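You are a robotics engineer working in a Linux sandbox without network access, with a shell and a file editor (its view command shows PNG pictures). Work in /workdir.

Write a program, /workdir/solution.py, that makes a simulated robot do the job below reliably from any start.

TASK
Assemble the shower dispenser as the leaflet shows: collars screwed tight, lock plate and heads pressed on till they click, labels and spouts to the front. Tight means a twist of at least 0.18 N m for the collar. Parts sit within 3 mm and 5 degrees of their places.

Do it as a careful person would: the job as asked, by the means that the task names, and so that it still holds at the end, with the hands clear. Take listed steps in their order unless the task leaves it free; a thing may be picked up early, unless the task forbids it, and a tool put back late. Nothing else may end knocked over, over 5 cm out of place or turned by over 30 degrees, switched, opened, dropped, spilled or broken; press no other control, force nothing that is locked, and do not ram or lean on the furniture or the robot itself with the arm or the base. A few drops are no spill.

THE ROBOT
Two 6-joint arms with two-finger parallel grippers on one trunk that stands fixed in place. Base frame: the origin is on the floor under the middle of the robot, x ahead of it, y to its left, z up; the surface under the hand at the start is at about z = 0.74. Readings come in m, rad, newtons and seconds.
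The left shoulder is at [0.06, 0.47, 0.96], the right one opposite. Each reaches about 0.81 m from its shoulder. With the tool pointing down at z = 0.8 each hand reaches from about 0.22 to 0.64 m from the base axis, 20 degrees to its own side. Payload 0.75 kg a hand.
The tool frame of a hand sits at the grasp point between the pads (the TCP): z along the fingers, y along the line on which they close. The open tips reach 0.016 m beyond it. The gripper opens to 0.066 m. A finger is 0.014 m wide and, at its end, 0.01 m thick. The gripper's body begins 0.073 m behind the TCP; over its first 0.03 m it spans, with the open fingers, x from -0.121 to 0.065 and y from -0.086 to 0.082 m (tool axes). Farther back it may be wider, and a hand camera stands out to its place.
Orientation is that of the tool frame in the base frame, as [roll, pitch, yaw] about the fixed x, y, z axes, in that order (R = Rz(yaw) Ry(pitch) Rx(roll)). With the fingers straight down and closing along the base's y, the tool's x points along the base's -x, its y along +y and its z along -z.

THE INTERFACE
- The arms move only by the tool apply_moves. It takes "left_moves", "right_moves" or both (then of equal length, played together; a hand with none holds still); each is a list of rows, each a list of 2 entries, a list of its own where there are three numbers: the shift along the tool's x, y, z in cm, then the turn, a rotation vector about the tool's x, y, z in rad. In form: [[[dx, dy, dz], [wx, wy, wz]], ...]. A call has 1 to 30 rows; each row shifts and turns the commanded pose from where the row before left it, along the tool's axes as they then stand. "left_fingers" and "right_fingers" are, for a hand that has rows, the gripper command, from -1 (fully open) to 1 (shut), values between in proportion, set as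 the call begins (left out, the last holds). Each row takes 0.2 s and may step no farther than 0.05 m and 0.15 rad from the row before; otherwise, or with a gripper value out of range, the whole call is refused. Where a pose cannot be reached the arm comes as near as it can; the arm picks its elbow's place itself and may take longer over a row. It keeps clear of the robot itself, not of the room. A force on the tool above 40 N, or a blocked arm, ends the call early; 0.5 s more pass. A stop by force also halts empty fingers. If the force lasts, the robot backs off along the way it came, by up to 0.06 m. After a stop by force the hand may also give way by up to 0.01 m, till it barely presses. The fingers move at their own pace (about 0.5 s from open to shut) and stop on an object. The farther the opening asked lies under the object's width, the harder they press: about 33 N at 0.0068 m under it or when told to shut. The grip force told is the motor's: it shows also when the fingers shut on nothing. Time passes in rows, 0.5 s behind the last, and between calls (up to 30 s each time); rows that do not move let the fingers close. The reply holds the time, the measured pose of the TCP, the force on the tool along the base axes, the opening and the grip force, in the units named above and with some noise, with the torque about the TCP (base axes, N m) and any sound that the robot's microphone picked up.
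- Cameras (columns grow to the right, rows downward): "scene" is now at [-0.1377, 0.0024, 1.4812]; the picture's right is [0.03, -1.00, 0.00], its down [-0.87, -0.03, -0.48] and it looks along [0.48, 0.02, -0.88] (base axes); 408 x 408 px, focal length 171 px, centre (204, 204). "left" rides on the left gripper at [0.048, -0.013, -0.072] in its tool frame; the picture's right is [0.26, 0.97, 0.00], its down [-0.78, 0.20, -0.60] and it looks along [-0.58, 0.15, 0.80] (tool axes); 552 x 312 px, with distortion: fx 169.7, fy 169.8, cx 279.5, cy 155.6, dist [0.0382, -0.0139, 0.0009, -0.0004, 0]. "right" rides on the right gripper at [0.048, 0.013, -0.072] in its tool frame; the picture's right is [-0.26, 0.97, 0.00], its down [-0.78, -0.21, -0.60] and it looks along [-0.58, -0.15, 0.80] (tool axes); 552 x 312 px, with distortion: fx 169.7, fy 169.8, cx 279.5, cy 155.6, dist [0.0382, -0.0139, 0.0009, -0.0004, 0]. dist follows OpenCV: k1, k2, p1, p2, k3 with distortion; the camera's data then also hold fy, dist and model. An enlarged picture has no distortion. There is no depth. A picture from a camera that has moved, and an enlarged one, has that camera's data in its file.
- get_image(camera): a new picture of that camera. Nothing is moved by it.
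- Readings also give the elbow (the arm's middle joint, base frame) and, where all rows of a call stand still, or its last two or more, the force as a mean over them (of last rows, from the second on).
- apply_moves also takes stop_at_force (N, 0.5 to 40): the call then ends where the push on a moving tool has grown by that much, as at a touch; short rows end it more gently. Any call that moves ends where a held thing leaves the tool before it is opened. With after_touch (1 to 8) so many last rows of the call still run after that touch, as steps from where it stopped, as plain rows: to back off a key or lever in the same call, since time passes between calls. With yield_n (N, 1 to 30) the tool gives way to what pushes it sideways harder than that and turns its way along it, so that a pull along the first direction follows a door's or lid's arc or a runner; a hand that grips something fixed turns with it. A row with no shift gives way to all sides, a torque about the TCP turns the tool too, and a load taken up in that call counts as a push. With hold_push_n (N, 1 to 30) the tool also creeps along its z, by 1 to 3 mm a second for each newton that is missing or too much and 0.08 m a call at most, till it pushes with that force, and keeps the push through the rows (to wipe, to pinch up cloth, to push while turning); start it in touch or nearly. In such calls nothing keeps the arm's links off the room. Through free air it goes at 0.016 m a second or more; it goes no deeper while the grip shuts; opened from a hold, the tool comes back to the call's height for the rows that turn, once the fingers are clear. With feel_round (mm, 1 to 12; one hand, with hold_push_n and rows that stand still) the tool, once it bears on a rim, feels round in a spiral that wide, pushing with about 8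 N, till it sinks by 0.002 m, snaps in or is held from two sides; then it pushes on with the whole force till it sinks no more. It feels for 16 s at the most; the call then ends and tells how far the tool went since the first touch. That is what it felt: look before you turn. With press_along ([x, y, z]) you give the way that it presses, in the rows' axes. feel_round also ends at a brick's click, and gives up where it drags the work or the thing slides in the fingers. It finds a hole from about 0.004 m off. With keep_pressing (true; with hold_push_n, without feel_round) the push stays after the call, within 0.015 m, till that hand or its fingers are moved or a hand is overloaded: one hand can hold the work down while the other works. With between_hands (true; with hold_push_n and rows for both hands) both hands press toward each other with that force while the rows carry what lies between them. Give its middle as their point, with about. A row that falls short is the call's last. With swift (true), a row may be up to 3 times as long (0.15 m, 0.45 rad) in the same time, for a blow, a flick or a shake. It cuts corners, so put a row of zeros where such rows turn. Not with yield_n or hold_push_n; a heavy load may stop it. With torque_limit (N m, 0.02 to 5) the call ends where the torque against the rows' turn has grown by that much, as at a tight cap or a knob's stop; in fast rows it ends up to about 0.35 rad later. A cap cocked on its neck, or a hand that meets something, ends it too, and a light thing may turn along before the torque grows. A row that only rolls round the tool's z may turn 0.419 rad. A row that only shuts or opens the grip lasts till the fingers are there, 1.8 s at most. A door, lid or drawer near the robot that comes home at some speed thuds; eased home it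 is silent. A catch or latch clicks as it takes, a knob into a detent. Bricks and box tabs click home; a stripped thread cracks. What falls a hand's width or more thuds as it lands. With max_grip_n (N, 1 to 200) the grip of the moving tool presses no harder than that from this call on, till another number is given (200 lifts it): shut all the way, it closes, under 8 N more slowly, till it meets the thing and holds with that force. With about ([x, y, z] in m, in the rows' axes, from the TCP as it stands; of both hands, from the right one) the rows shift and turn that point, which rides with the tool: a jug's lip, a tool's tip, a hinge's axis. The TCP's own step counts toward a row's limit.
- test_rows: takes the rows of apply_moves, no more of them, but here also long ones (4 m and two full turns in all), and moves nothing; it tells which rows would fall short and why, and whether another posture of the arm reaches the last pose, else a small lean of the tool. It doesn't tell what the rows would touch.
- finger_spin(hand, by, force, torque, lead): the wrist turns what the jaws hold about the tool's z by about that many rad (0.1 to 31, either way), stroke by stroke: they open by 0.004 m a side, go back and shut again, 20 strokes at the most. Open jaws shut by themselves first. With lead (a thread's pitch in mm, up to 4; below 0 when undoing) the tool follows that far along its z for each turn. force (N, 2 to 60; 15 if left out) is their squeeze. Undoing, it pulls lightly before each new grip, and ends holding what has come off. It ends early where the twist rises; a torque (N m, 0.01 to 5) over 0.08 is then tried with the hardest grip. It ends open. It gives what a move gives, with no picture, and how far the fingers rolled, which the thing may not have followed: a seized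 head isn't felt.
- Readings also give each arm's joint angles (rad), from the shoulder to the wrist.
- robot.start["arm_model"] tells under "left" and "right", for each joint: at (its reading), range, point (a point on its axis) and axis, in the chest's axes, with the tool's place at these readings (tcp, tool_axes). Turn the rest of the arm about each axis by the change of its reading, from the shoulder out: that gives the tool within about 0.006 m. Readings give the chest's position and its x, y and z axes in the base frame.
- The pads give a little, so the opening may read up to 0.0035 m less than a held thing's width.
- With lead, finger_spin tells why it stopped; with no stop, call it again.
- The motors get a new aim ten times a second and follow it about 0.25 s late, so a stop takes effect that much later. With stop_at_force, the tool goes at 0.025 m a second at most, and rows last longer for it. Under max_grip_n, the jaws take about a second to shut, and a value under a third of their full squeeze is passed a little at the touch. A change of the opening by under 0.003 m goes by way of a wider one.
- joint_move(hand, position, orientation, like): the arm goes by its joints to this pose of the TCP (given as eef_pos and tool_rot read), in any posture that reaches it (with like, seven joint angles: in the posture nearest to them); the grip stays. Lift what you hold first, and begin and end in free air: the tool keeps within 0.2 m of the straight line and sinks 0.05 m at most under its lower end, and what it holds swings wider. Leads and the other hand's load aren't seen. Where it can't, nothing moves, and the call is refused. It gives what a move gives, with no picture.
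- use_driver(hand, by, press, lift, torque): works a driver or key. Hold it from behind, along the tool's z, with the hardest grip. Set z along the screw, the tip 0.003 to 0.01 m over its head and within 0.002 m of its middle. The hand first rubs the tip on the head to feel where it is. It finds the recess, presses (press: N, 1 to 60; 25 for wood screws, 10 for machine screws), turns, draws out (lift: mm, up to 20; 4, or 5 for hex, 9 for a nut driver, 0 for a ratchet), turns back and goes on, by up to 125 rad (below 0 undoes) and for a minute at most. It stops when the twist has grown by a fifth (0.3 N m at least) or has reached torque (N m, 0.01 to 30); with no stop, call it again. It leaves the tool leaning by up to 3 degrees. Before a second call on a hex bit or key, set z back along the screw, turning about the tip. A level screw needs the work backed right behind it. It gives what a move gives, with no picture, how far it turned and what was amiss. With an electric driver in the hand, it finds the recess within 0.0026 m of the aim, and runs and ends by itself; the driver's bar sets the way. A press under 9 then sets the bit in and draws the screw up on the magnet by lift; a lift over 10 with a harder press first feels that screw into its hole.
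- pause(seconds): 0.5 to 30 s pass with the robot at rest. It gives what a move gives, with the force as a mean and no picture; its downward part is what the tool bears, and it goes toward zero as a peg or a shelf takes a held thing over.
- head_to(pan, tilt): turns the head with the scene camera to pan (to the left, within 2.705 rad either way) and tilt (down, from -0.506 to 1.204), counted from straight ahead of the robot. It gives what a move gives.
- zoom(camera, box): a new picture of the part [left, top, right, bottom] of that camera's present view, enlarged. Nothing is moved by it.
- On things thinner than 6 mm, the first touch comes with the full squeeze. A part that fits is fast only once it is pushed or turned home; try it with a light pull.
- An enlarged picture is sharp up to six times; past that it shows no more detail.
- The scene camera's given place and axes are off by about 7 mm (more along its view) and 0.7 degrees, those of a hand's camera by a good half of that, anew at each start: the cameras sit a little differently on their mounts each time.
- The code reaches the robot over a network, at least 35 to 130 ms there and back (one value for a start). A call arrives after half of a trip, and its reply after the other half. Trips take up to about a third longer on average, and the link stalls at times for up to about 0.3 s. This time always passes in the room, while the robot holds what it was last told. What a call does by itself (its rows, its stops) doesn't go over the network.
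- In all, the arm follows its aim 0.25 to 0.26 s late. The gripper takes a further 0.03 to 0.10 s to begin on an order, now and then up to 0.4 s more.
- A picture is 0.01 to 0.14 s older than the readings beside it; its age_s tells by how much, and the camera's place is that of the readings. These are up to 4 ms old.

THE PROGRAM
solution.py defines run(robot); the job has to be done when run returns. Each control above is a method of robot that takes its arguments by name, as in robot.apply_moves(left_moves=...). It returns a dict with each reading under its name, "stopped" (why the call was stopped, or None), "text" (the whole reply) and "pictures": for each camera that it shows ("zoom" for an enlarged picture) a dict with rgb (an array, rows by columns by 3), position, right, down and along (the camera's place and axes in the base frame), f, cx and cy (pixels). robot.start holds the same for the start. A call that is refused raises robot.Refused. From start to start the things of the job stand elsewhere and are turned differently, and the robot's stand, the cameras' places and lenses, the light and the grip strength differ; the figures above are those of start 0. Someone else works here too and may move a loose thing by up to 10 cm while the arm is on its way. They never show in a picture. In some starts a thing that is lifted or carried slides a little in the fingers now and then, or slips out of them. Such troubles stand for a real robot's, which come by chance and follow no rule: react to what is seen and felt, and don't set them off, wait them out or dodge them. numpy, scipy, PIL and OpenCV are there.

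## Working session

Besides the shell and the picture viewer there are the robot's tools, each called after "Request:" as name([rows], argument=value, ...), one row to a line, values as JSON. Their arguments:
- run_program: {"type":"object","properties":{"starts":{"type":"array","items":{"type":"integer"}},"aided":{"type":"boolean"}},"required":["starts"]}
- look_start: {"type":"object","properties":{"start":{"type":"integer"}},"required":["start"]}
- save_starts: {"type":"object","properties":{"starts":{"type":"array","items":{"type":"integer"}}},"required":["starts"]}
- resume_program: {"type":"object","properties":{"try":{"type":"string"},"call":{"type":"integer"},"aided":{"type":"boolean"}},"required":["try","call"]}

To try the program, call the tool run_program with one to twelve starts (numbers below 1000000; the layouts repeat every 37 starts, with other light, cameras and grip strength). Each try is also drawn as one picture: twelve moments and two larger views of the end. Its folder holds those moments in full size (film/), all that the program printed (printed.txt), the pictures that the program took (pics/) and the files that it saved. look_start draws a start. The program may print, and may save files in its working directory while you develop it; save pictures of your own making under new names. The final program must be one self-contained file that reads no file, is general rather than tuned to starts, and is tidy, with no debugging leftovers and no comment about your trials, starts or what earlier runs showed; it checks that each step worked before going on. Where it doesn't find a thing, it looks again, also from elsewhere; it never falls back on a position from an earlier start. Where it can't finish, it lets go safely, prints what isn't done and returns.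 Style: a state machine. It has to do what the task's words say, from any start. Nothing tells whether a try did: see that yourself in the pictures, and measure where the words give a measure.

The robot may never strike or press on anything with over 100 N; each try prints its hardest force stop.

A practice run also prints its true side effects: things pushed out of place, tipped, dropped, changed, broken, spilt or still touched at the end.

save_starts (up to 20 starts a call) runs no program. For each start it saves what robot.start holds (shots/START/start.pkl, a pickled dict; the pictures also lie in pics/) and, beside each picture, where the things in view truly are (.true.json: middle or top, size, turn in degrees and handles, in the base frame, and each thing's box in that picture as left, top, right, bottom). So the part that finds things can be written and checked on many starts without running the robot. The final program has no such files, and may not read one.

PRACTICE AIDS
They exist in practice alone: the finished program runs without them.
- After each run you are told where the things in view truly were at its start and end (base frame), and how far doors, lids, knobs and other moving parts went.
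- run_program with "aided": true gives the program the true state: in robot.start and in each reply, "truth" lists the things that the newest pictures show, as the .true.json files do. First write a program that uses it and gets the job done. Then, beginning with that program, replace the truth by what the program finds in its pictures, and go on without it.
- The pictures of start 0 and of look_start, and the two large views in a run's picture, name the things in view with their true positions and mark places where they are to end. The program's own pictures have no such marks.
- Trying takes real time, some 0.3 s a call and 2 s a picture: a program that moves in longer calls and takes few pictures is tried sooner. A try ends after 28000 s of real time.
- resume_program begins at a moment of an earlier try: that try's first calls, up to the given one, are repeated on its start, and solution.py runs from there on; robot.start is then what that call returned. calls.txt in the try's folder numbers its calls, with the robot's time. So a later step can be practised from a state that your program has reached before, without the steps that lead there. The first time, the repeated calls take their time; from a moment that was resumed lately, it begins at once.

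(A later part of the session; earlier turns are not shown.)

```bash
cd /workdir; wc -l src/*; cat src/f_things.py
```

```text
   244 src/a_geom.py
   258 src/b_view.py
    46 src/c_arm.py
   222 src/d_arm.py
   121 src/e_models.py
   329 src/f_things.py
   318 src/g_world.py
   386 src/h_plan.py
   370 src/i_skills.py
   225 src/j_job.py
  2519 total
# ---------------------------------------------------------------- the loose parts, and how to find one in pictures


def ramp(value, low, high):
    return np.clip((value - low) / (high - low), 0, 1)


def tint(view, colour):
    """How much each pixel has one of the parts' colours, judged against the colour of the board's mat."""
    if colour not in view.maps:
        r, g, b = np.moveaxis(np.log(view.smooth + 6) - np.log(view.mat + 6).astype(np.float32), 2, 0)
        pale = ramp(np.hypot(r - g - 0.15, b - g + 0.1), 0.4, 0.25)
        view.maps[colour] = {
            'green': lambda: ramp(2 * g - r - b, 0.25, 0.6) * ramp(g - r, 0.05, 0.2),
            'blue': lambda: ramp(b - r, 0.4, 0.65) * ramp(b - g, 0.1, 0.25),
            'orange': lambda: ramp(r - b, 0.9, 1.25) * ramp(r, -0.3, 0.1) * ramp(r - g, 0.95, 0.8),
            'white': lambda: ramp(r + g + b, 0.3, 1.2) * pale,
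            'black': lambda: ramp(r + g + b, -0.3, -1.3) * pale}[colour]().astype(np.float32)
    return view.maps[colour]


def tinted_edges(view, colour, blur):
    if (colour, blur) not in view.maps:
        own = cv2.GaussianBlur(grain(tint(view, colour), 0.12), (0, 0), blur) * max(1.0, blur / 1.5)
        view.maps[colour, blur] = 0.6 * view.edges(blur) + 0.4 * own
    return view.maps[colour, blur]


def ground(P):
    """The height of the board or the table under each point."""
    (x0, y0, x1, y1), x, y = BOARD * MM, P[..., 0], P[..., 1]
    return np.where((x > x0) & (x < x1) & (y > y0) & (y < y1), 0, TABLE_Z * MM)


def around(radius, heights, count=6, phase=0.0):
    angles = phase + np.arange(count) * 2 * np.pi / count
    return np.array([(radius * np.cos(a), radius * np.sin(a), z) for z in heights for a in angles]) * MM


class Kind:
    """A kind of part. Its core is a few points that show its colour; rests are the ways it can lie (turns about
    x and then y, in degrees), stands those in which it can be set down; homes are the holders it may be in; it
    looks the same after a turn by its period."""

    def __init__(self, name, shape, core, rests, stands, period, homes=()):
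        self.name, self.shape, self.core, self.period = name, shape, core, period
        self.rests, self.stands = (spin(Y, np.array(turns)[:, 1] * DEG) @ spin(X, np.array(turns)[:, 0] * DEG)
                                   for turns in (rests, stands))
        self.homes = [shift(*vec(*place) * MM) for place in homes]
        corners = shape.corners()
        self.hull = corners[ConvexHull(corners).vertices]
        self.skin = np.vstack([self.hull[::len(self.hull) // 16 + 1], shape.table[::len(shape.table) // 40, :3]])
        self.bounds = np.array([corners.min(0), corners.max(0)])
        self.middle = self.bounds.mean(0)
        self.radius = length(corners - self.middle).max()

    def grounded(self, poses):
        P = carry(poses, self.hull)
        return shift(z=(ground(P) - P[..., 2]).max(-1)) @ poses

    def centre(self, poses):
        return poses[..., :3, :3] @ self.middle + poses[..., :3, 3]

    def turned(self, poses, rotvecs):
        """Poses turned about the part's middle."""
        return nudged(poses @ shift(*self.middle), np.concatenate([0 * rotvecs, rotvecs], -1)) @ shift(*-self.middle)


BOTTLE = Kind('bottle', bottle_shape(), np.vstack([around(28, (7, 85), 4, np.pi / 4), around(9, (99,), 3)]),
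              [(0, 0)] * 3 + [(90, 0)] * 3 + [(a, b) for a in (15, 35, 50, 65, 78) for b in (-15, 0, 15)],
              [(0, 0), (90, 0), (-90, 0), (0, 90), (0, -90)], np.pi / 2)
PUMP = Kind('pump', pump_shape(), np.vstack([around(7, (1,), 4), around(0, (-20, -8, 10, 16, 26), 1)]),
            [(96, 0), (83, 0), (60, 0), (40, 0)], [(96, 0)], 0, [(RACK_X, y, RACK_TOP) for y in RACK_YS])
COLLAR = Kind('collar', collar_shape(), around(12, (14,), 8),
              [(0, 0)] * 3 + [(180, 0), (90, 0), (25, 0)], [(0, 0), (90, 0)], 0, [(-5, y, 0) for y in COLLAR_YS])
PLATE = Kind('plate', plate_shape(), np.array([(x, y, 4) for x in (-15, 15) for y in (-110, -90, -32, 32, 90, 110)]) * MM,
             [(0, 0), (0, 0), (4, 0), (9, 0), (0, 18)], [(0, 0)], np.pi, [PLATE_REST])
HEAD = Kind('head', head_shape(), np.vstack([around(8, (16,), 5), np.array([(x, 0, 17) for x in (-18, -26, -34)]) * MM]),
            [(0, 0), (0, -21), (93, -12), (-93, -12)] * 2 + [(20, -10), (-20, -10), (0, 30), (50, -20), (-50, -20), (180, 0)],
            [(0, 0), (90, -12), (-90, -12)], 2 * np.pi, [(PEG_X, y, PEG_TOP) for y in PEG_YS])


PLAY = spread(0.7, 0.7, 0.4, 0.3, 0.3, 1)


class Thing(Body):
    def __init__(self, kind, colour):
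        super().__init__(kind.shape, kind.homes[len(kind.homes) // 2] if kind.homes else np.eye(4))
        self.kind, self.colour = kind, colour
        self.name = colour + ' ' + kind.name if kind is BOTTLE else kind.name
        self.found = self.sure = self.fast = self.level = False
        self.seat = None
        self.doubt = spread(20, 20, 20, 20, 20, 20)
        self.credit, self.presses = 0.0, 0
        self.faces = np.zeros(4)
        self.mishaps, self.eyes, self.visits = {}, [], []

    @property
    def centre(self):
        return self.kind.centre(self.pose)

    @property
    def held(self):
        return self.parent is not None and self.seat is None

    def prior(self):
        """Where the part is expected on what carries it, and how closely. In a seat it only stirs within the play."""
        if self.seat and self.seat.done:
            return nudged(self.local, 0.05 * offset(self.local, self.seat.middle())), 0.9 * self.doubt + 0.1 * PLAY
        return self.resting(self.doubt + spread(0.3, 0.1 if self.held else 0.3, 0.3, 0.3, 0.4, 0.3))

    def slipping(self, doubt):
        """A doubt about how a held part has slid and turned between the pads, as one about its own origin."""
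        lever = np.eye(6)
        lever[:3, 3:] = np.cross(np.eye(3), self.local[:3, 3] - 8 * MM * Z).T
        return lever @ doubt @ lever.T

    def resting(self, doubt):
        """The pose and a doubt about it; a small part that seems nearly to stand on the ground or a holder does so."""
        if self.parent is None and self.kind in (HEAD, COLLAR) and lean(self.local) < 7 * DEG:
            pose = self.kind.turned(self.local, np.cross(self.local[:3, 2], Z))
            homes = [home[2, 3] for home in self.kind.homes if length(offset(home, pose)[:2]) < 4 * MM]
            gap = min((floor - pose[2, 3] for floor in homes + [ground(pose[:3, 3])]), key=abs)
            if abs(gap) < 4 * MM:
                free = np.diag([1, 1, 0, 0, 0, 1])
                return shift(z=gap) @ pose, free @ doubt @ free + spread(0.2, 0.2, 0.4, 0.4, 0.4, 0.2)
        return self.local, doubt

    def labelled(self):
        """Whether it is known which side has the label, if any; the part's axes are turned to have it in front."""
        if self.kind is not BOTTLE:
            return True
        k = self.faces.argmax()
        second, best = np.sort(self.faces)[-2:]
        if best >= 0 and best > 3 * second:
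            self.local, self.faces = self.local @ spin(Z, k * np.pi / 2), np.roll(self.faces, -k)
            return True
        if best != 0:
            self.faces = np.zeros(4)
        return False


class Clues:
    """What one view tells of a part within some distance of a point: how far off the known bodies are at each
    pixel, where the part's colour stands out, and the rays through those pixels that no known body accounts for."""

    def __init__(self, view, thing, blockers, near, within):
        self.view, self.thing = view, thing
        self.eye = view.camera.pose[:3, 3]
        v, u = np.mgrid[1:view.rgb.shape[0]:3, 1:view.rgb.shape[1]:3]
        rays = view.rays(np.c_[u.ravel(), v.ravel()])
        far = ranges(blockers, self.eye, rays).reshape(u.shape).astype(np.float32)
        self.far = cv2.erode(far, np.ones((3, 3))) + 8 * MM
        way = (self.eye[2] - 10 * MM) / np.maximum(-rays[:, 2], 0.05)
        close = length((self.eye + rays * way[:, None] - near)[:, :2]) < within
        colour = tint(view, thing.colour)[v, u]
        size = thing.kind.radius * view.f[0] / length(self.eye - near) / 3
        self.colour = np.clip(1.4 * (colour - 0.9 * cv2.GaussianBlur(colour, (0, 0), min(size, 30))), 0, 1)
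        self.rays = rays[close & (self.far.ravel() > way) & (self.colour.ravel() > 0.35)]
        self.some = RANDOM.permutation(self.rays)[:30].astype(np.float32)

    def shown(self, Q):
        uv = self.view.pixels(Q)
        return uv, self.view.holds(uv) & (length(Q) < sample(self.far, (uv - 1) / 3))

    def guesses(self, count):
        """Resting poses that put some point of the part's core on one of the rays."""
        kind = self.thing.kind
        rays = RANDOM.choice(self.rays, count)
        rest = spin(Z, RANDOM.uniform(-np.pi, np.pi, count)) @ RANDOM.choice(kind.rests, count)
        anchor = (rest[:, :3, :3] @ RANDOM.choice(kind.core, count)[..., None])[..., 0]
        height = anchor[:, 2] - (rest[:, 2, :3] @ kind.hull.T).min(1)
        spots = np.zeros((count, 3))
        for _ in range(2):
            spots = self.eye + rays * ((height + ground(spots) - self.eye[2]) / np.minimum(rays[:, 2], -0.05))[:, None]
        return kind.grounded(frame(p=spots - anchor) @ rest)

    def colouring(self, local):
        """How far the part has its colour at each pose (in the camera's axes); a bottle also has to cover the rays."""
        kind = self.thing.kind
        uv, shown = self.shown(carry(local, kind.core.astype(np.float32)))
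        merit = 0.35 * dot(sample(self.colour, (uv - 1) / 3), shown) / (shown.sum(1) + 1.5)
        if kind is BOTTLE:
            rays = np.moveaxis(self.some @ self.view.camera.pose[:3, :3] @ local[:, :3, :3], 2, 0) + 1e-9
            low, high = ((bound - inv(local)[:, :3, 3]).T[..., None] / rays for bound in kind.bounds)
            merit += 0.4 * np.sum(np.minimum(low, high).max(0) < np.maximum(low, high).min(0), 1) / (len(self.some) + 1)
        return merit

    def edging(self, local, blur):
        """How well the picture's edges run along the part's at each pose."""
        shape, view = self.thing.shape, self.view
        P, T, facing, _ = shape.outline(inv(local)[:, :3, 3], np.linspace(0, len(shape.table) - 1, 90).astype(int))
        uv, shown = self.shown(carry(local, P))
        ways = doubled(view.pixels(carry(local, P + 0.5 * MM * T)) - uv)
        pixels = blur * view.f[0] / np.median(length(local[:, :3, 3]))
        edges = tinted_edges(view, self.thing.colour, float(np.clip(round(2 * pixels) / 2, 1, 6)))
        shown &= facing
        return dot(dot(sample(edges, uv), ways), shown) / (0.7 * shown.sum(1) + 0.3 * facing.sum(1) + 3)


def likeness(clues, poses, blur=None):
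    """A quick measure of how well each of many poses fits the pictures: by colour, and with a blur (m) by edges."""
    total, weights = np.zeros((2, len(poses)))
    for clue in clues:
        local = (inv(clue.view.camera.pose) @ poses).astype(np.float32)
        middle = clue.thing.kind.centre(local)
        weight = clue.view.holds(clue.view.pixels(middle), 10) * clue.view.f[0] / length(middle)
        some = np.flatnonzero(weight)
        if len(some):
            total[some] += weight[some] * (clue.colouring(local[some]) + (clue.edging(local[some], blur) if blur else 0))
        weights += weight
    return total / (weights + 0.05 * weights.max() + 1e-9)


def refine(thing, views, blockers, covariance, search=False):
    """Fits a part to the pictures from its present pose, and tells how well they bear it out (0 to 1)."""
    start, blockers = thing.local, blockers + [thing]
    if search:
        seek(views, [thing], blockers, thing, covariance)
    thing.doubt = fit(views, [thing], blockers, {thing: (start, covariance)})[thing]
    return credit(thing, views, blockers)


def relocate(mover, views, blockers, covariance):
    """Tries a pose farther off for a body with all that rides on it, and keeps it if it fits clearly better."""
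    start, group = mover.local, [body for body in blockers if body.rides(mover)]
    before = support(views, group, blockers)[0]
    if before < 0.8:
        seek(views[-1:], group, blockers, mover, covariance)
        fit(views, group, blockers, {mover: (start, covariance)})
        if support(views, group, blockers)[0] > before + 0.06:
            return True
    mover.local = start
    return False


def credit(thing, views, blockers):
    others = [body for body in blockers if body is not thing]
    share, count = support(views, [thing], others + [thing], evenly=True)
    whole = sum(trace.count for trace in trace_all(views, [thing], [thing]))
    core = carry(thing.pose, thing.kind.core)
    colour = np.concatenate([sample(tint(view, thing.colour), view.project(core[view.sees(core, others)])) for view in views])
    return share * (0.7 + 0.3 * ramp(colour.sum() / (len(colour) + 0.5), 0.1, 0.6)) * min(1, 2.2 * count / (whole + 20)) ** 0.5


def intrusion(poses, points, bodies):
    """How deep some points of a part would reach into one of the bodies, at each of its poses."""
    depths = [-body.shape.outside(carry(inv(body.pose) @ poses, points)).min(-1) for body in bodies]
    return np.max(depths + [np.zeros(poses.shape[:-2])], 0)


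def sift(thing, views, clues, poses, blockers, grounded):
    """Improves the likeliest of many poses of a part, on the ground or off it. Gives a few, each with its credit."""
    kind, solid = thing.kind, blockers if grounded else []
    poses = poses[np.argsort(-likeness(clues, poses) - 0.12 * RANDOM.random(len(poses)))[:2000]]

    def vary(poses):
        steps = RANDOM.standard_normal((len(poses), 6)) * size
        steps[:, 3:] *= 1.2 / kind.radius
        steps[:, 3:5] *= RANDOM.random((len(poses), 1)) < 0.4
        poses = frame(p=steps[:, :3]) @ kind.turned(poses, steps[:, 3:])
        return kind.grounded(poses) if grounded else poses

    for size, keep in ((5, 80), (3.5, 50), (2.5, 30), (1.8, 20), (1.2, 14), (0.8, 10)):
        size *= np.sqrt(kind.radius / 0.06) * MM
        poses = poses[intrusion(poses, np.vstack([kind.core, kind.middle]), solid) < 1 * MM]
        if not len(poses):
            return []
        poses = climb(lambda trials: likeness(clues, trials, 0.6 * size), poses, vary, keep, 20)
    results, tried, before = [], [], (thing.local, thing.doubt)
    for pose in poses[np.argsort(-likeness(clues, poses, 0.6 * size))]:
        if len(tried) < 4 and not any(apart(kind, pose, other) < 2 * MM for other in tried):
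            tried.append(pose)
            thing.local = pose
            merit = refine(thing, showing(views, thing.centre), blockers, spread(4, 4, 1, 3, 3, 6))
            merit *= 1 - 0.6 * (intrusion(thing.local, np.vstack([kind.core, kind.middle]), solid) > 1 * MM)
            merit *= 1 - 0.3 * ramp(intrusion(thing.local, kind.shape.table[:, :3], solid), 2 * MM, 5 * MM)
            results.append((merit, thing.local))
    thing.local, thing.doubt = before
    return results


def hunt(thing, views, blockers, near, within):
    """Seeks a part lying on the ground within some distance of a point."""
    clues = [Clues(view, thing, blockers, near, within) for view in views]
    most = max(len(clue.rays) for clue in clues)
    if most < 2:
        return []
    clues = [clue for clue in clues if len(clue.rays) > 0.1 * most]
    poses = np.concatenate([clue.guesses(int(5000 * len(clue.rays) / most)) for clue in clues])
    return sift(thing, views, clues, poses, blockers, True)


def perched(thing, views, blockers, seat):
    """Seeks a part that has stayed askew on top of its seat."""
    clues = [Clues(view, thing, blockers, seat[:3, 3], 0.1) for view in showing(views, seat[:3, 3])]
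    poses = shift(z=8 * MM) @ seat @ spin(Z, RANDOM.uniform(-np.pi, np.pi, 5000))
    tilt = np.arctan(0.4 * 44 * MM / max(thing.kind.radius, 44 * MM)) / DEG
    results = sift(thing, views, clues, nudged(poses, scatter(spread(3, 3, 4, tilt, tilt, 1), len(poses))), blockers, False)
    return [(0.9 * merit, pose) for merit, pose in results if -2 * MM < pose[2, 3] - seat[2, 3] < 25 * MM]


def showing(views, point):
    return [view for view in views if view.holds(view.project(point), -20)] or views[:1]


def aligned(kind, pose, like):
    """Of the poses in which a part looks the same, the one nearest to another."""
    R = pose[:3, :3].T @ like[:3, :3]
    angle = np.arctan2(R[1, 0] - R[0, 1], R[0, 0] + R[1, 1])
    return pose @ spin(Z, angle - wrap(angle, kind.period) if kind.period else angle)


def apart(kind, A, B):
    """How far a part's farthest corner lies between two poses."""
    return length(carry(aligned(kind, A, B), kind.hull) - carry(B, kind.hull)).max()


def on_holder(thing, views, blockers, home):
    """The credit and the pose of a part if it is in a holder, turned as fits best."""
    before, views = (thing.local, thing.doubt), showing(views, home[:3, 3])
    if thing.kind is HEAD:
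        poses = home @ spin(Z, np.arange(0, 360, 5) * DEG)
        clues = [Clues(view, thing, blockers, home[:3, 3], 0.1) for view in views]
        home = poses[likeness(clues, poses, 1.2 * MM).argmax()]
    thing.local = inv(thing.base) @ home
    result = refine(thing, views, blockers, spread(1, 1, 0.5, 1, 1, 3), search=True), thing.local
    thing.local, thing.doubt = before
    return result
```

```bash
cd /workdir; cat src/g_world.py
```

```text
# ---------------------------------------------------------------- what is known of the table, kept up by looking

GOOD, FAIR = 0.55, 0.42
MAT_POINTS = np.array([(x, y, 0) for x in range(-70, 211, 14) for y in range(-370, 371, 14)]) * MM
LABEL_POINTS = np.array([(-25, y, z) for y in (-12, -4, 4, 12) for z in (42, 51, 64, 73)]) * MM
CORNERS = np.array(list(product((-1, 1), repeat=3)))
PLAIN_POINTS = np.array([(-25, y, z) for y in (-12, -4, 4, 12) for z in (12, 19, 26, 86)]) * MM
SLID, WRENCHED = spread(4, 0.5, 4, 1.5, 4, 1.5), spread(3, 0.5, 3, 2, 10, 2)
JOLTED = spread(3, 3, 2, 3, 3, 5)
SHOVED, SLIDING = spread(12, 12, 0.05, 0.05, 0.05, 5), spread(10, 15, 0.01, 0.001, 0.001, 1.2)


class Seat:
    """A place for a part, at a point (mm) of the bracket or of the part in the seat under it. The way in is straight
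    down, with a halt to look and aim at each of the stations: a height over the seat, and the level of the part
    that has to be centred there. A part that is yet to be fastened rests higher by so much."""

    def __init__(self, bracket, name, kind, under, point, stations, rest=0):
        self.bracket, self.name, self.kind, self.under = bracket, name, kind, under
        self.point, self.stations, self.rest = vec(*point) * MM, np.array(stations) * MM, rest * MM
        self.part, self.done = None, False

    @property
    def on(self):
        return self.under.part if self.under else self.bracket

    @property
    def pose(self):
        return frame(p=carry(self.on.pose, self.point)) @ spin(Z, heading(self.bracket.pose))

    def takes(self, thing):
        """Whether the seat is ready and meant for a part."""
        return not self.part and self.on and thing.kind is self.kind and (self.kind is not BOTTLE or thing.name == self.name)

    def fill(self, thing):
        thing.attach(self.on)
        self.part, thing.seat = thing, self

    def middle(self):
        """The pose of the seat's part, on what is under it, in the middle of its play."""
        return frame(p=self.point) @ spin(Z, heading(self.part.local))

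    def confirm(self):
        part, gain = self.part, PLAY @ np.linalg.inv(PLAY + 4 * self.part.doubt)
        part.local, part.doubt = nudged(self.middle(), gain @ offset(self.middle(), part.local)), PLAY / 2
        self.done = True

    def empty(self):
        self.part.attach(None)
        self.part.seat, self.part.fast = None, False
        self.part, self.done = None, False

    def misfit(self, thing):
        """How far a part is beside the seat, how far above it, and by how much it is turned."""
        away = offset(self.pose, thing.pose if thing.kind is BOTTLE else aligned(thing.kind, thing.pose, self.pose))
        return length(away[:2]), away[2], length(away[3:])

    def yaw(self):
        return wrap(heading(self.part.pose) - heading(self.pose))

    def holds(self, thing):
        aside, above, askew = self.misfit(thing)
        return aside < 3.5 * MM and above < self.rest + 4.5 * MM and askew < 8 * DEG


def leaflet_steps(bracket):
    """The seats, step by step."""
    bottles = [Seat(bracket, colour + ' bottle', BOTTLE, None, (0, y, FLOOR), [(48, 0), (30, 0)]) for colour, y in POCKETS.items()]
    pumps = [Seat(bracket, 'pump in the ' + under.name, PUMP, under, (0, 0, NECK_TOP), [(104, -88), (32, -26)]) for under in bottles]
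    collars = [Seat(bracket, 'collar on the ' + under.name, COLLAR, under, (0, 0, 96), [(50, 16), (21, 16)], 8) for under in bottles]
    plate = Seat(bracket, 'lock plate', PLATE, None, (0, 0, POST_TOP), [(58, 0), (24, 0)], 3)
    heads = [Seat(bracket, 'head on the ' + under.name, HEAD, under, (0, 0, 21.5), [(42, 0), (18, 0)], 3.5) for under in pumps]
    return [bottles, pumps, collars, [plate], heads]


class World:
    def __init__(self, robot):
        self.robot = robot
        self.arms = [Arm(robot, 'left'), Arm(robot, 'right')]
        self.scene_camera = Body()
        self.board, self.bracket = Body(board_shape()), Body(bracket_shape())
        self.bracket.doubt = spread(0.5, 0.5, 0.01, 0.01, 0.01, 0.2)
        self.shelf, self.leaflet = Body(shelf_shape()), Body(leaflet_shape())
        self.things = ([Thing(BOTTLE, colour) for colour in POCKETS] + [Thing(PLATE, 'black')]
                       + [Thing(kind, colour) for kind, colour in ((PUMP, 'white'), (COLLAR, 'white'), (HEAD, 'black'))
                          for _ in POCKETS])
        self.steps = leaflet_steps(self.bracket)
        self.seats = sum(self.steps, [])
        self.mats, self.phantoms = {}, []

    def bodies(self, but=None):
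        return [self.board, self.bracket, self.shelf, self.leaflet] + [t for t in self.things if t.found and t is not but]

    def seat_under(self, thing):
        """The free seat in which a loose part seems to be, if any."""
        return next((seat for seat in self.seats if seat.takes(thing) and seat.holds(thing)), None)

    def borne_out(self, body, views, blockers):
        """Whether the views, if they show enough of it, agree with the place of a body and all that rides on it."""
        share, count = support(views, [other for other in blockers if other.rides(body)], blockers)
        return share > 0.35 or count < 120

    def picture(self, name, camera, whole=None, points=None):
        """A camera's whole picture, or the part of it around some points, enlarged."""
        if whole is None:
            return View(self.robot.get_image(camera=name)['pictures'][name], camera)
        uv = np.clip(whole.project(points), 0, whole.size)
        size = whole.size * np.clip(((uv.max(0) - uv.min(0)) / whole.size).max(), 1 / 6, 0.6)
        corner = np.clip((uv.max(0) + uv.min(0) - size) / 2, 0, whole.size - size)
        box = [int(v) for v in np.round(np.r_[corner, corner + size])]
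        return View(self.robot.zoom(camera=name, box=box)['pictures']['zoom'], camera)

    def weigh_light(self, name, views, blockers):
        points = MAT_POINTS[views[0].sees(MAT_POINTS, blockers)]
        if len(points) > 25:
            self.mats[name] = np.median(sample(views[0].smooth, views[0].project(points)), 0)
        for view in views:
            view.mat = self.mats.get(name, self.mats['scene'])

    # ------------------------------------------------------------ through the scene camera

    def find_board(self):
        """Sets the board's frame: where the scene camera and the arms stand in it."""
        fixed, camera = [self.board, self.bracket], self.scene_camera
        whole = self.picture('scene', camera)
        camera.local = whole.told
        view = self.picture('scene', camera, whole, np.array([(0.15, -0.5, 0.75), (0.15, 0.55, 0.75), (0.8, 0, 0.75)]))
        x, y = np.mgrid[0.15:0.6:0.006, -0.25:0.3:0.006].reshape(2, -1)
        _, board = max((scan(view, fixed, shift(x, y, 0.75) @ spin(Z, yaw * DEG), 2.0)
                        for yaw in (0, -4, 4, -8, 8)), key=lambda result: result[0])
        camera.local = inv(board) @ whole.told
        seek([view], fixed, fixed, camera, spread(8, 8, 8, 0.7, 0.7, 1.2))
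        fit([view], fixed, fixed, {camera: (camera.local, spread(10, 10, 10, 1, 1, 1))})
        base = frame(p=camera.local[:3, 3]) @ spin(Z, heading(camera.local @ inv(whole.told))) @ frame(p=-whole.told[:3, 3])
        self.shelf.local = base
        self.leaflet.local = shift(0.42, 0, TABLE_Z * MM)
        for arm in self.arms:
            arm.mount = base @ arm.shoulder
            arm.locate(arm.told)
        fit([view], [self.shelf], [], {self.shelf: (base, spread(8, 1, 1, 0.1, 0.1, 0.7))}, (5, 5, 4, 2, 1))
        return self.borne_out(self.board, [view], fixed + [self.shelf])

    def follow_board(self, views):
        """Where the board has slid, moves all that does not stand on it the other way."""
        camera, blockers = self.scene_camera, self.bodies()
        start, before = camera.local, support(views, [self.board], blockers)[0]
        seek(views, [self.board], blockers, camera, SLIDING)
        fit(views, [self.board], blockers, {camera: (start, SLIDING)})
        if support(views, [self.board], blockers)[0] < before + 0.05:
            camera.local = start
        moved = camera.local @ inv(start)
        for body in [self.shelf, self.leaflet] + [t for t in self.things if t.parent is None and ground(t.centre) < 0]:
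            body.local = moved @ body.local
        for arm in self.arms:
            arm.mount = moved @ arm.mount
            arm.locate(arm.told)

    def find_bracket(self, views):
        """Seeks the bracket, with what is on it, within a hand's breadth or two of where it was."""
        bracket, blockers = self.bracket, self.bodies()
        group, start = [body for body in blockers if body.rides(bracket)], bracket.local
        if not self.borne_out(bracket, views, blockers):
            view, = self.scene_views([(-130, -250, 150, 250, 120)])
            x, y = np.mgrid[-0.13:0.13:0.004, -0.13:0.13:0.004].reshape(2, -1)
            _, bracket.local = max((scan(view, group, shift(x, y) @ start @ spin(Z, yaw * DEG), 1.5)
                                    for yaw in range(-45, 46, 3)), key=lambda result: result[0])
        relocate(bracket, views, blockers, SHOVED / 9)
        fit(views, group, blockers, {bracket: (bracket.local, SHOVED / 25)})
        bracket.doubt = SHOVED / 100
        if not self.borne_out(bracket, views, blockers):
            bracket.local = start
            raise Trouble('the bracket is not to be seen')

    def find_leaflet(self):
        view, = self.scene_views([(280, -380, 520, 380, 280)])
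        x, y = np.mgrid[0.3:0.56:0.005, -0.3:0.3:0.005].reshape(2, -1)
        _, pose = max((scan(view, [self.leaflet], shift(x, y, TABLE_Z * MM) @ spin(Z, yaw * DEG), 2.0)
                       for yaw in range(-24, 25, 3)), key=lambda result: result[0])
        self.leaflet.local = pose
        fit([view], [self.leaflet], [], {self.leaflet: (pose, spread(4, 4, 0.2, 0.05, 0.05, 2))})

    def scene_views(self, patches):
        """The whole picture and an enlarged one for each patch (x0, y0, x1, y1, height in mm)."""
        camera = self.scene_camera
        whole = self.picture('scene', camera)
        views = [self.picture('scene', camera, whole, MM * np.array([(x, y, z) for x in (x0, x1) for y in (y0, y1) for z in (0, top)]))
                 for x0, y0, x1, y1, top in patches]
        if len(views) > 1:
            self.follow_board(views)
        fit(views, [self.board, self.bracket], self.bodies(), {camera: (camera.local, spread(3, 3, 3, 0.3, 0.3, 0.3))})
        self.weigh_light('scene', [whole] + views, self.bodies())
        return views

    def survey(self):
        """Finds everything that is not yet in its place. Tells whether the board is still where it was."""
        views = self.scene_views([(x0, y0, x0 + 240, y0 + 290, 70) for x0 in (-110, 120) for y0 in (-420, -140, 140)])
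        if not self.borne_out(self.board, views, self.bodies()):
            return False
        self.find_bracket(views)
        loose = [t for t in self.things if t.parent is None]
        for thing in loose:
            if thing.found and credit(thing, views, self.bodies()) < 0.6 * min(thing.credit, GOOD):
                thing.found = thing.sure = False
        for thing in loose:
            if not thing.found:
                self.find(thing, views, thing.centre, 0.16)
                if thing.credit < GOOD:
                    self.find(thing, views, vec(0.15, 0, 0), 0.65, (thing.credit, thing.local))
                thing.sure = thing.credit > 0.7 and lean(thing.pose) < 3 * DEG
        self.read_labels(views)
        return True

    # ------------------------------------------------------------ through either camera

    def find(self, thing, views, near, within, rival=None):
        """Seeks a part afresh: on its holders, in or on its seats and lying loose. A rival pose has to be beaten.
        What the scene camera takes for a part where a closer look has shown none counts for less."""
        kind, fingers = thing.kind, [f for arm in self.arms if views[0].camera is arm.camera for f in arm.fingers]
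        blockers, results = self.bodies(but=thing) + fingers, [rival] if rival else []
        for home in kind.homes + [shift(z=seat.rest) @ seat.pose for seat in self.seats if seat.takes(thing)]:
            if length(home[:3, 3] - near) < within + 0.1 and not any(
                    t.kind is kind and length(t.pose[:3, 3] - home[:3, 3]) < 10 * MM for t in self.things if t in blockers):
                merit, pose = on_holder(thing, views, blockers, home)
                results.append((merit + 0.08 if merit > FAIR else 0.5 * merit, pose))
        if rival or max((merit for merit, _ in results), default=0) < 0.7:
            results += hunt(thing, views, blockers, near, within)
            for seat in self.seats:
                if seat.takes(thing) and length(kind.centre(seat.pose) - near) < 45 * MM:
                    results += perched(thing, views, blockers, seat.pose)
        for phantom in self.phantoms if not fingers else ():
            results = [(merit, pose) for merit, pose in results if merit > GOOD or length(kind.centre(pose) - phantom) > 30 * MM]
        thing.credit, pose = max(results, key=lambda result: result[0], default=(0, thing.local))
        thing.found, thing.doubt = thing.credit > 0.25, spread(2, 2, 2, 2, 2, 2)
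        if thing.found:
            pose = aligned(kind, pose, thing.local)
            thing.faces *= apart(kind, pose, thing.local) < 8 * MM
            thing.local = pose

    def read_labels(self, views, more=()):
        """Counts for each side of each bottle what speaks for the label being on it."""
        blockers = self.bodies() + list(more)
        for bottle, view, k in product([t for t in self.things if t.kind is BOTTLE and t.found and t.sure], views, range(4)):
            face = bottle.pose @ spin(Z, k * np.pi / 2)
            sight = view.camera.pose[:3, 3] - carry(face, LABEL_POINTS.mean(0))
            facing = unit(sight) @ -face[:3, 0]
            if facing < 0.22 or facing * view.f[0] / length(sight) < 200:
                continue
            label, plain = (view.project(P[view.sees(P, blockers)]) for P in (carry(face, LABEL_POINTS), carry(face, PLAIN_POINTS)))
            if len(label) >= 5:
                colour = sample(tint(view, bottle.colour), label)
                if np.median(colour) > 0.6:
                    bottle.faces[k] -= 1
                elif colour.max() < 0.05 and np.sum(sample(tint(view, bottle.colour), plain) > 0.7) > max(2, 0.7 * len(plain)):
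                    bottle.faces[k] += 1

    # ------------------------------------------------------------ through a hand's camera

    def calibrate(self, arm):
        """Finds how the camera sits on the hand, from where it sees the open fingers."""
        whole = self.picture(arm.side, arm.camera)
        arm.camera.local = nominal = inv(arm.told) @ whole.told
        points = carry(arm.tool.pose, np.array([(0, -48, 5), (0, 48, 5)]) * MM)
        views = [whole, self.picture(arm.side, arm.camera, whole, points)]
        fingers = [Body(finger.shape, finger.local, arm.tool) for finger in arm.fingers]
        covariance = spread(4, 4, 4, 0.25, 0.25, 0.25)
        seek(views[:1], fingers, fingers, arm.camera, covariance)
        seek(views[1:], fingers, fingers, arm.camera, covariance / 25)
        fit(views, fingers, fingers, {arm.camera: (nominal, covariance)})
        arm.calibrated = support(views[1:], fingers, fingers)[0] > 0.7
        return arm.calibrated

    def look(self, arm, focus=(), points=None):
        """Takes a whole and an enlarged picture, and fits the tool's pose and the parts in focus to them."""
        whole = self.picture(arm.side, arm.camera)
        arm.read_camera(whole.told)
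        tool, bracket, blockers = arm.tool, self.bracket, self.bodies() + arm.fingers
        expected, doubt = tool.local, arm.drift.doubt(arm.q) + spread(0.7, 0.7, 0.7, 0.3, 0.3, 0.3)
        things = [t for t in self.things if t in focus or (t.found and t.sure and not t.held)]
        marks, results = [self.board, bracket] + [t for t in things if t.sure and not t.held], []
        for wider in (1, 6, 30):
            tool.local = expected
            seek([whole], marks, blockers, tool, wider * doubt)
            fit([whole], marks, blockers, {tool: (expected, 4 * wider * doubt)}, (1.4, 1.0))
            results.append((support([whole], marks, blockers)[0] - 0.05 * len(results), wider, tool.local))
            if results[-1][0] > GOOD:
                break
        _, wider, tool.local = max(results, key=lambda result: result[0])
        if points is None and focus:
            points = carry(focus[0].pose, focus[0].kind.hull)
        views = [whole]
        if points is not None:
            views.append(self.picture(arm.side, arm.camera, whole, (points[:, None] + 9 * MM * CORNERS).reshape(-1, 3)))
        self.weigh_light(arm.side, views, blockers)
        priors = {thing: thing.prior() for thing in things}
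        priors[bracket] = bracket.local, bracket.doubt + spread(0.3, 0.3, 0.01, 0.01, 0.01, 0.15)
        priors[tool] = expected, (3 + wider) * doubt
        before = {body: body.local for body in things + [bracket]}
        doubts = fit(views, [self.board, bracket] + things, blockers, priors)
        suspects = {t: t.doubt + (t.slipping(SLID) if t.held else JOLTED) for t in focus if not (t.seat and t.seat.done)}
        if not self.borne_out(bracket, [whole], blockers):
            suspects = {bracket: SHOVED}
        moved = {body: body.resting(wide) if body in things else (body.local, wide)
                 for body, wide in suspects.items() if relocate(body, views, blockers, wide)}
        if moved:
            doubts = fit(views, [self.board, bracket] + things, blockers, {**priors, **moved})
        if not (self.borne_out(self.board, [whole], blockers) and self.borne_out(bracket, [whole], blockers)):
            tool.local = expected
            for body, local in before.items():
                body.local = local
            raise Trouble('the %s camera does not show the board and the bracket where they were' % arm.side)
        for body in before:
            body.doubt = doubts[body]
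        arm.drift.learn(arm.q, offset(forward(arm.q)[0], inv(arm.mount) @ tool.local), doubts[tool])
        arm.locate(arm.told)
        for thing in focus:
            thing.credit = credit(thing, views[-1:], blockers)
        self.read_labels(views[-1:], arm.fingers)
        return views
```

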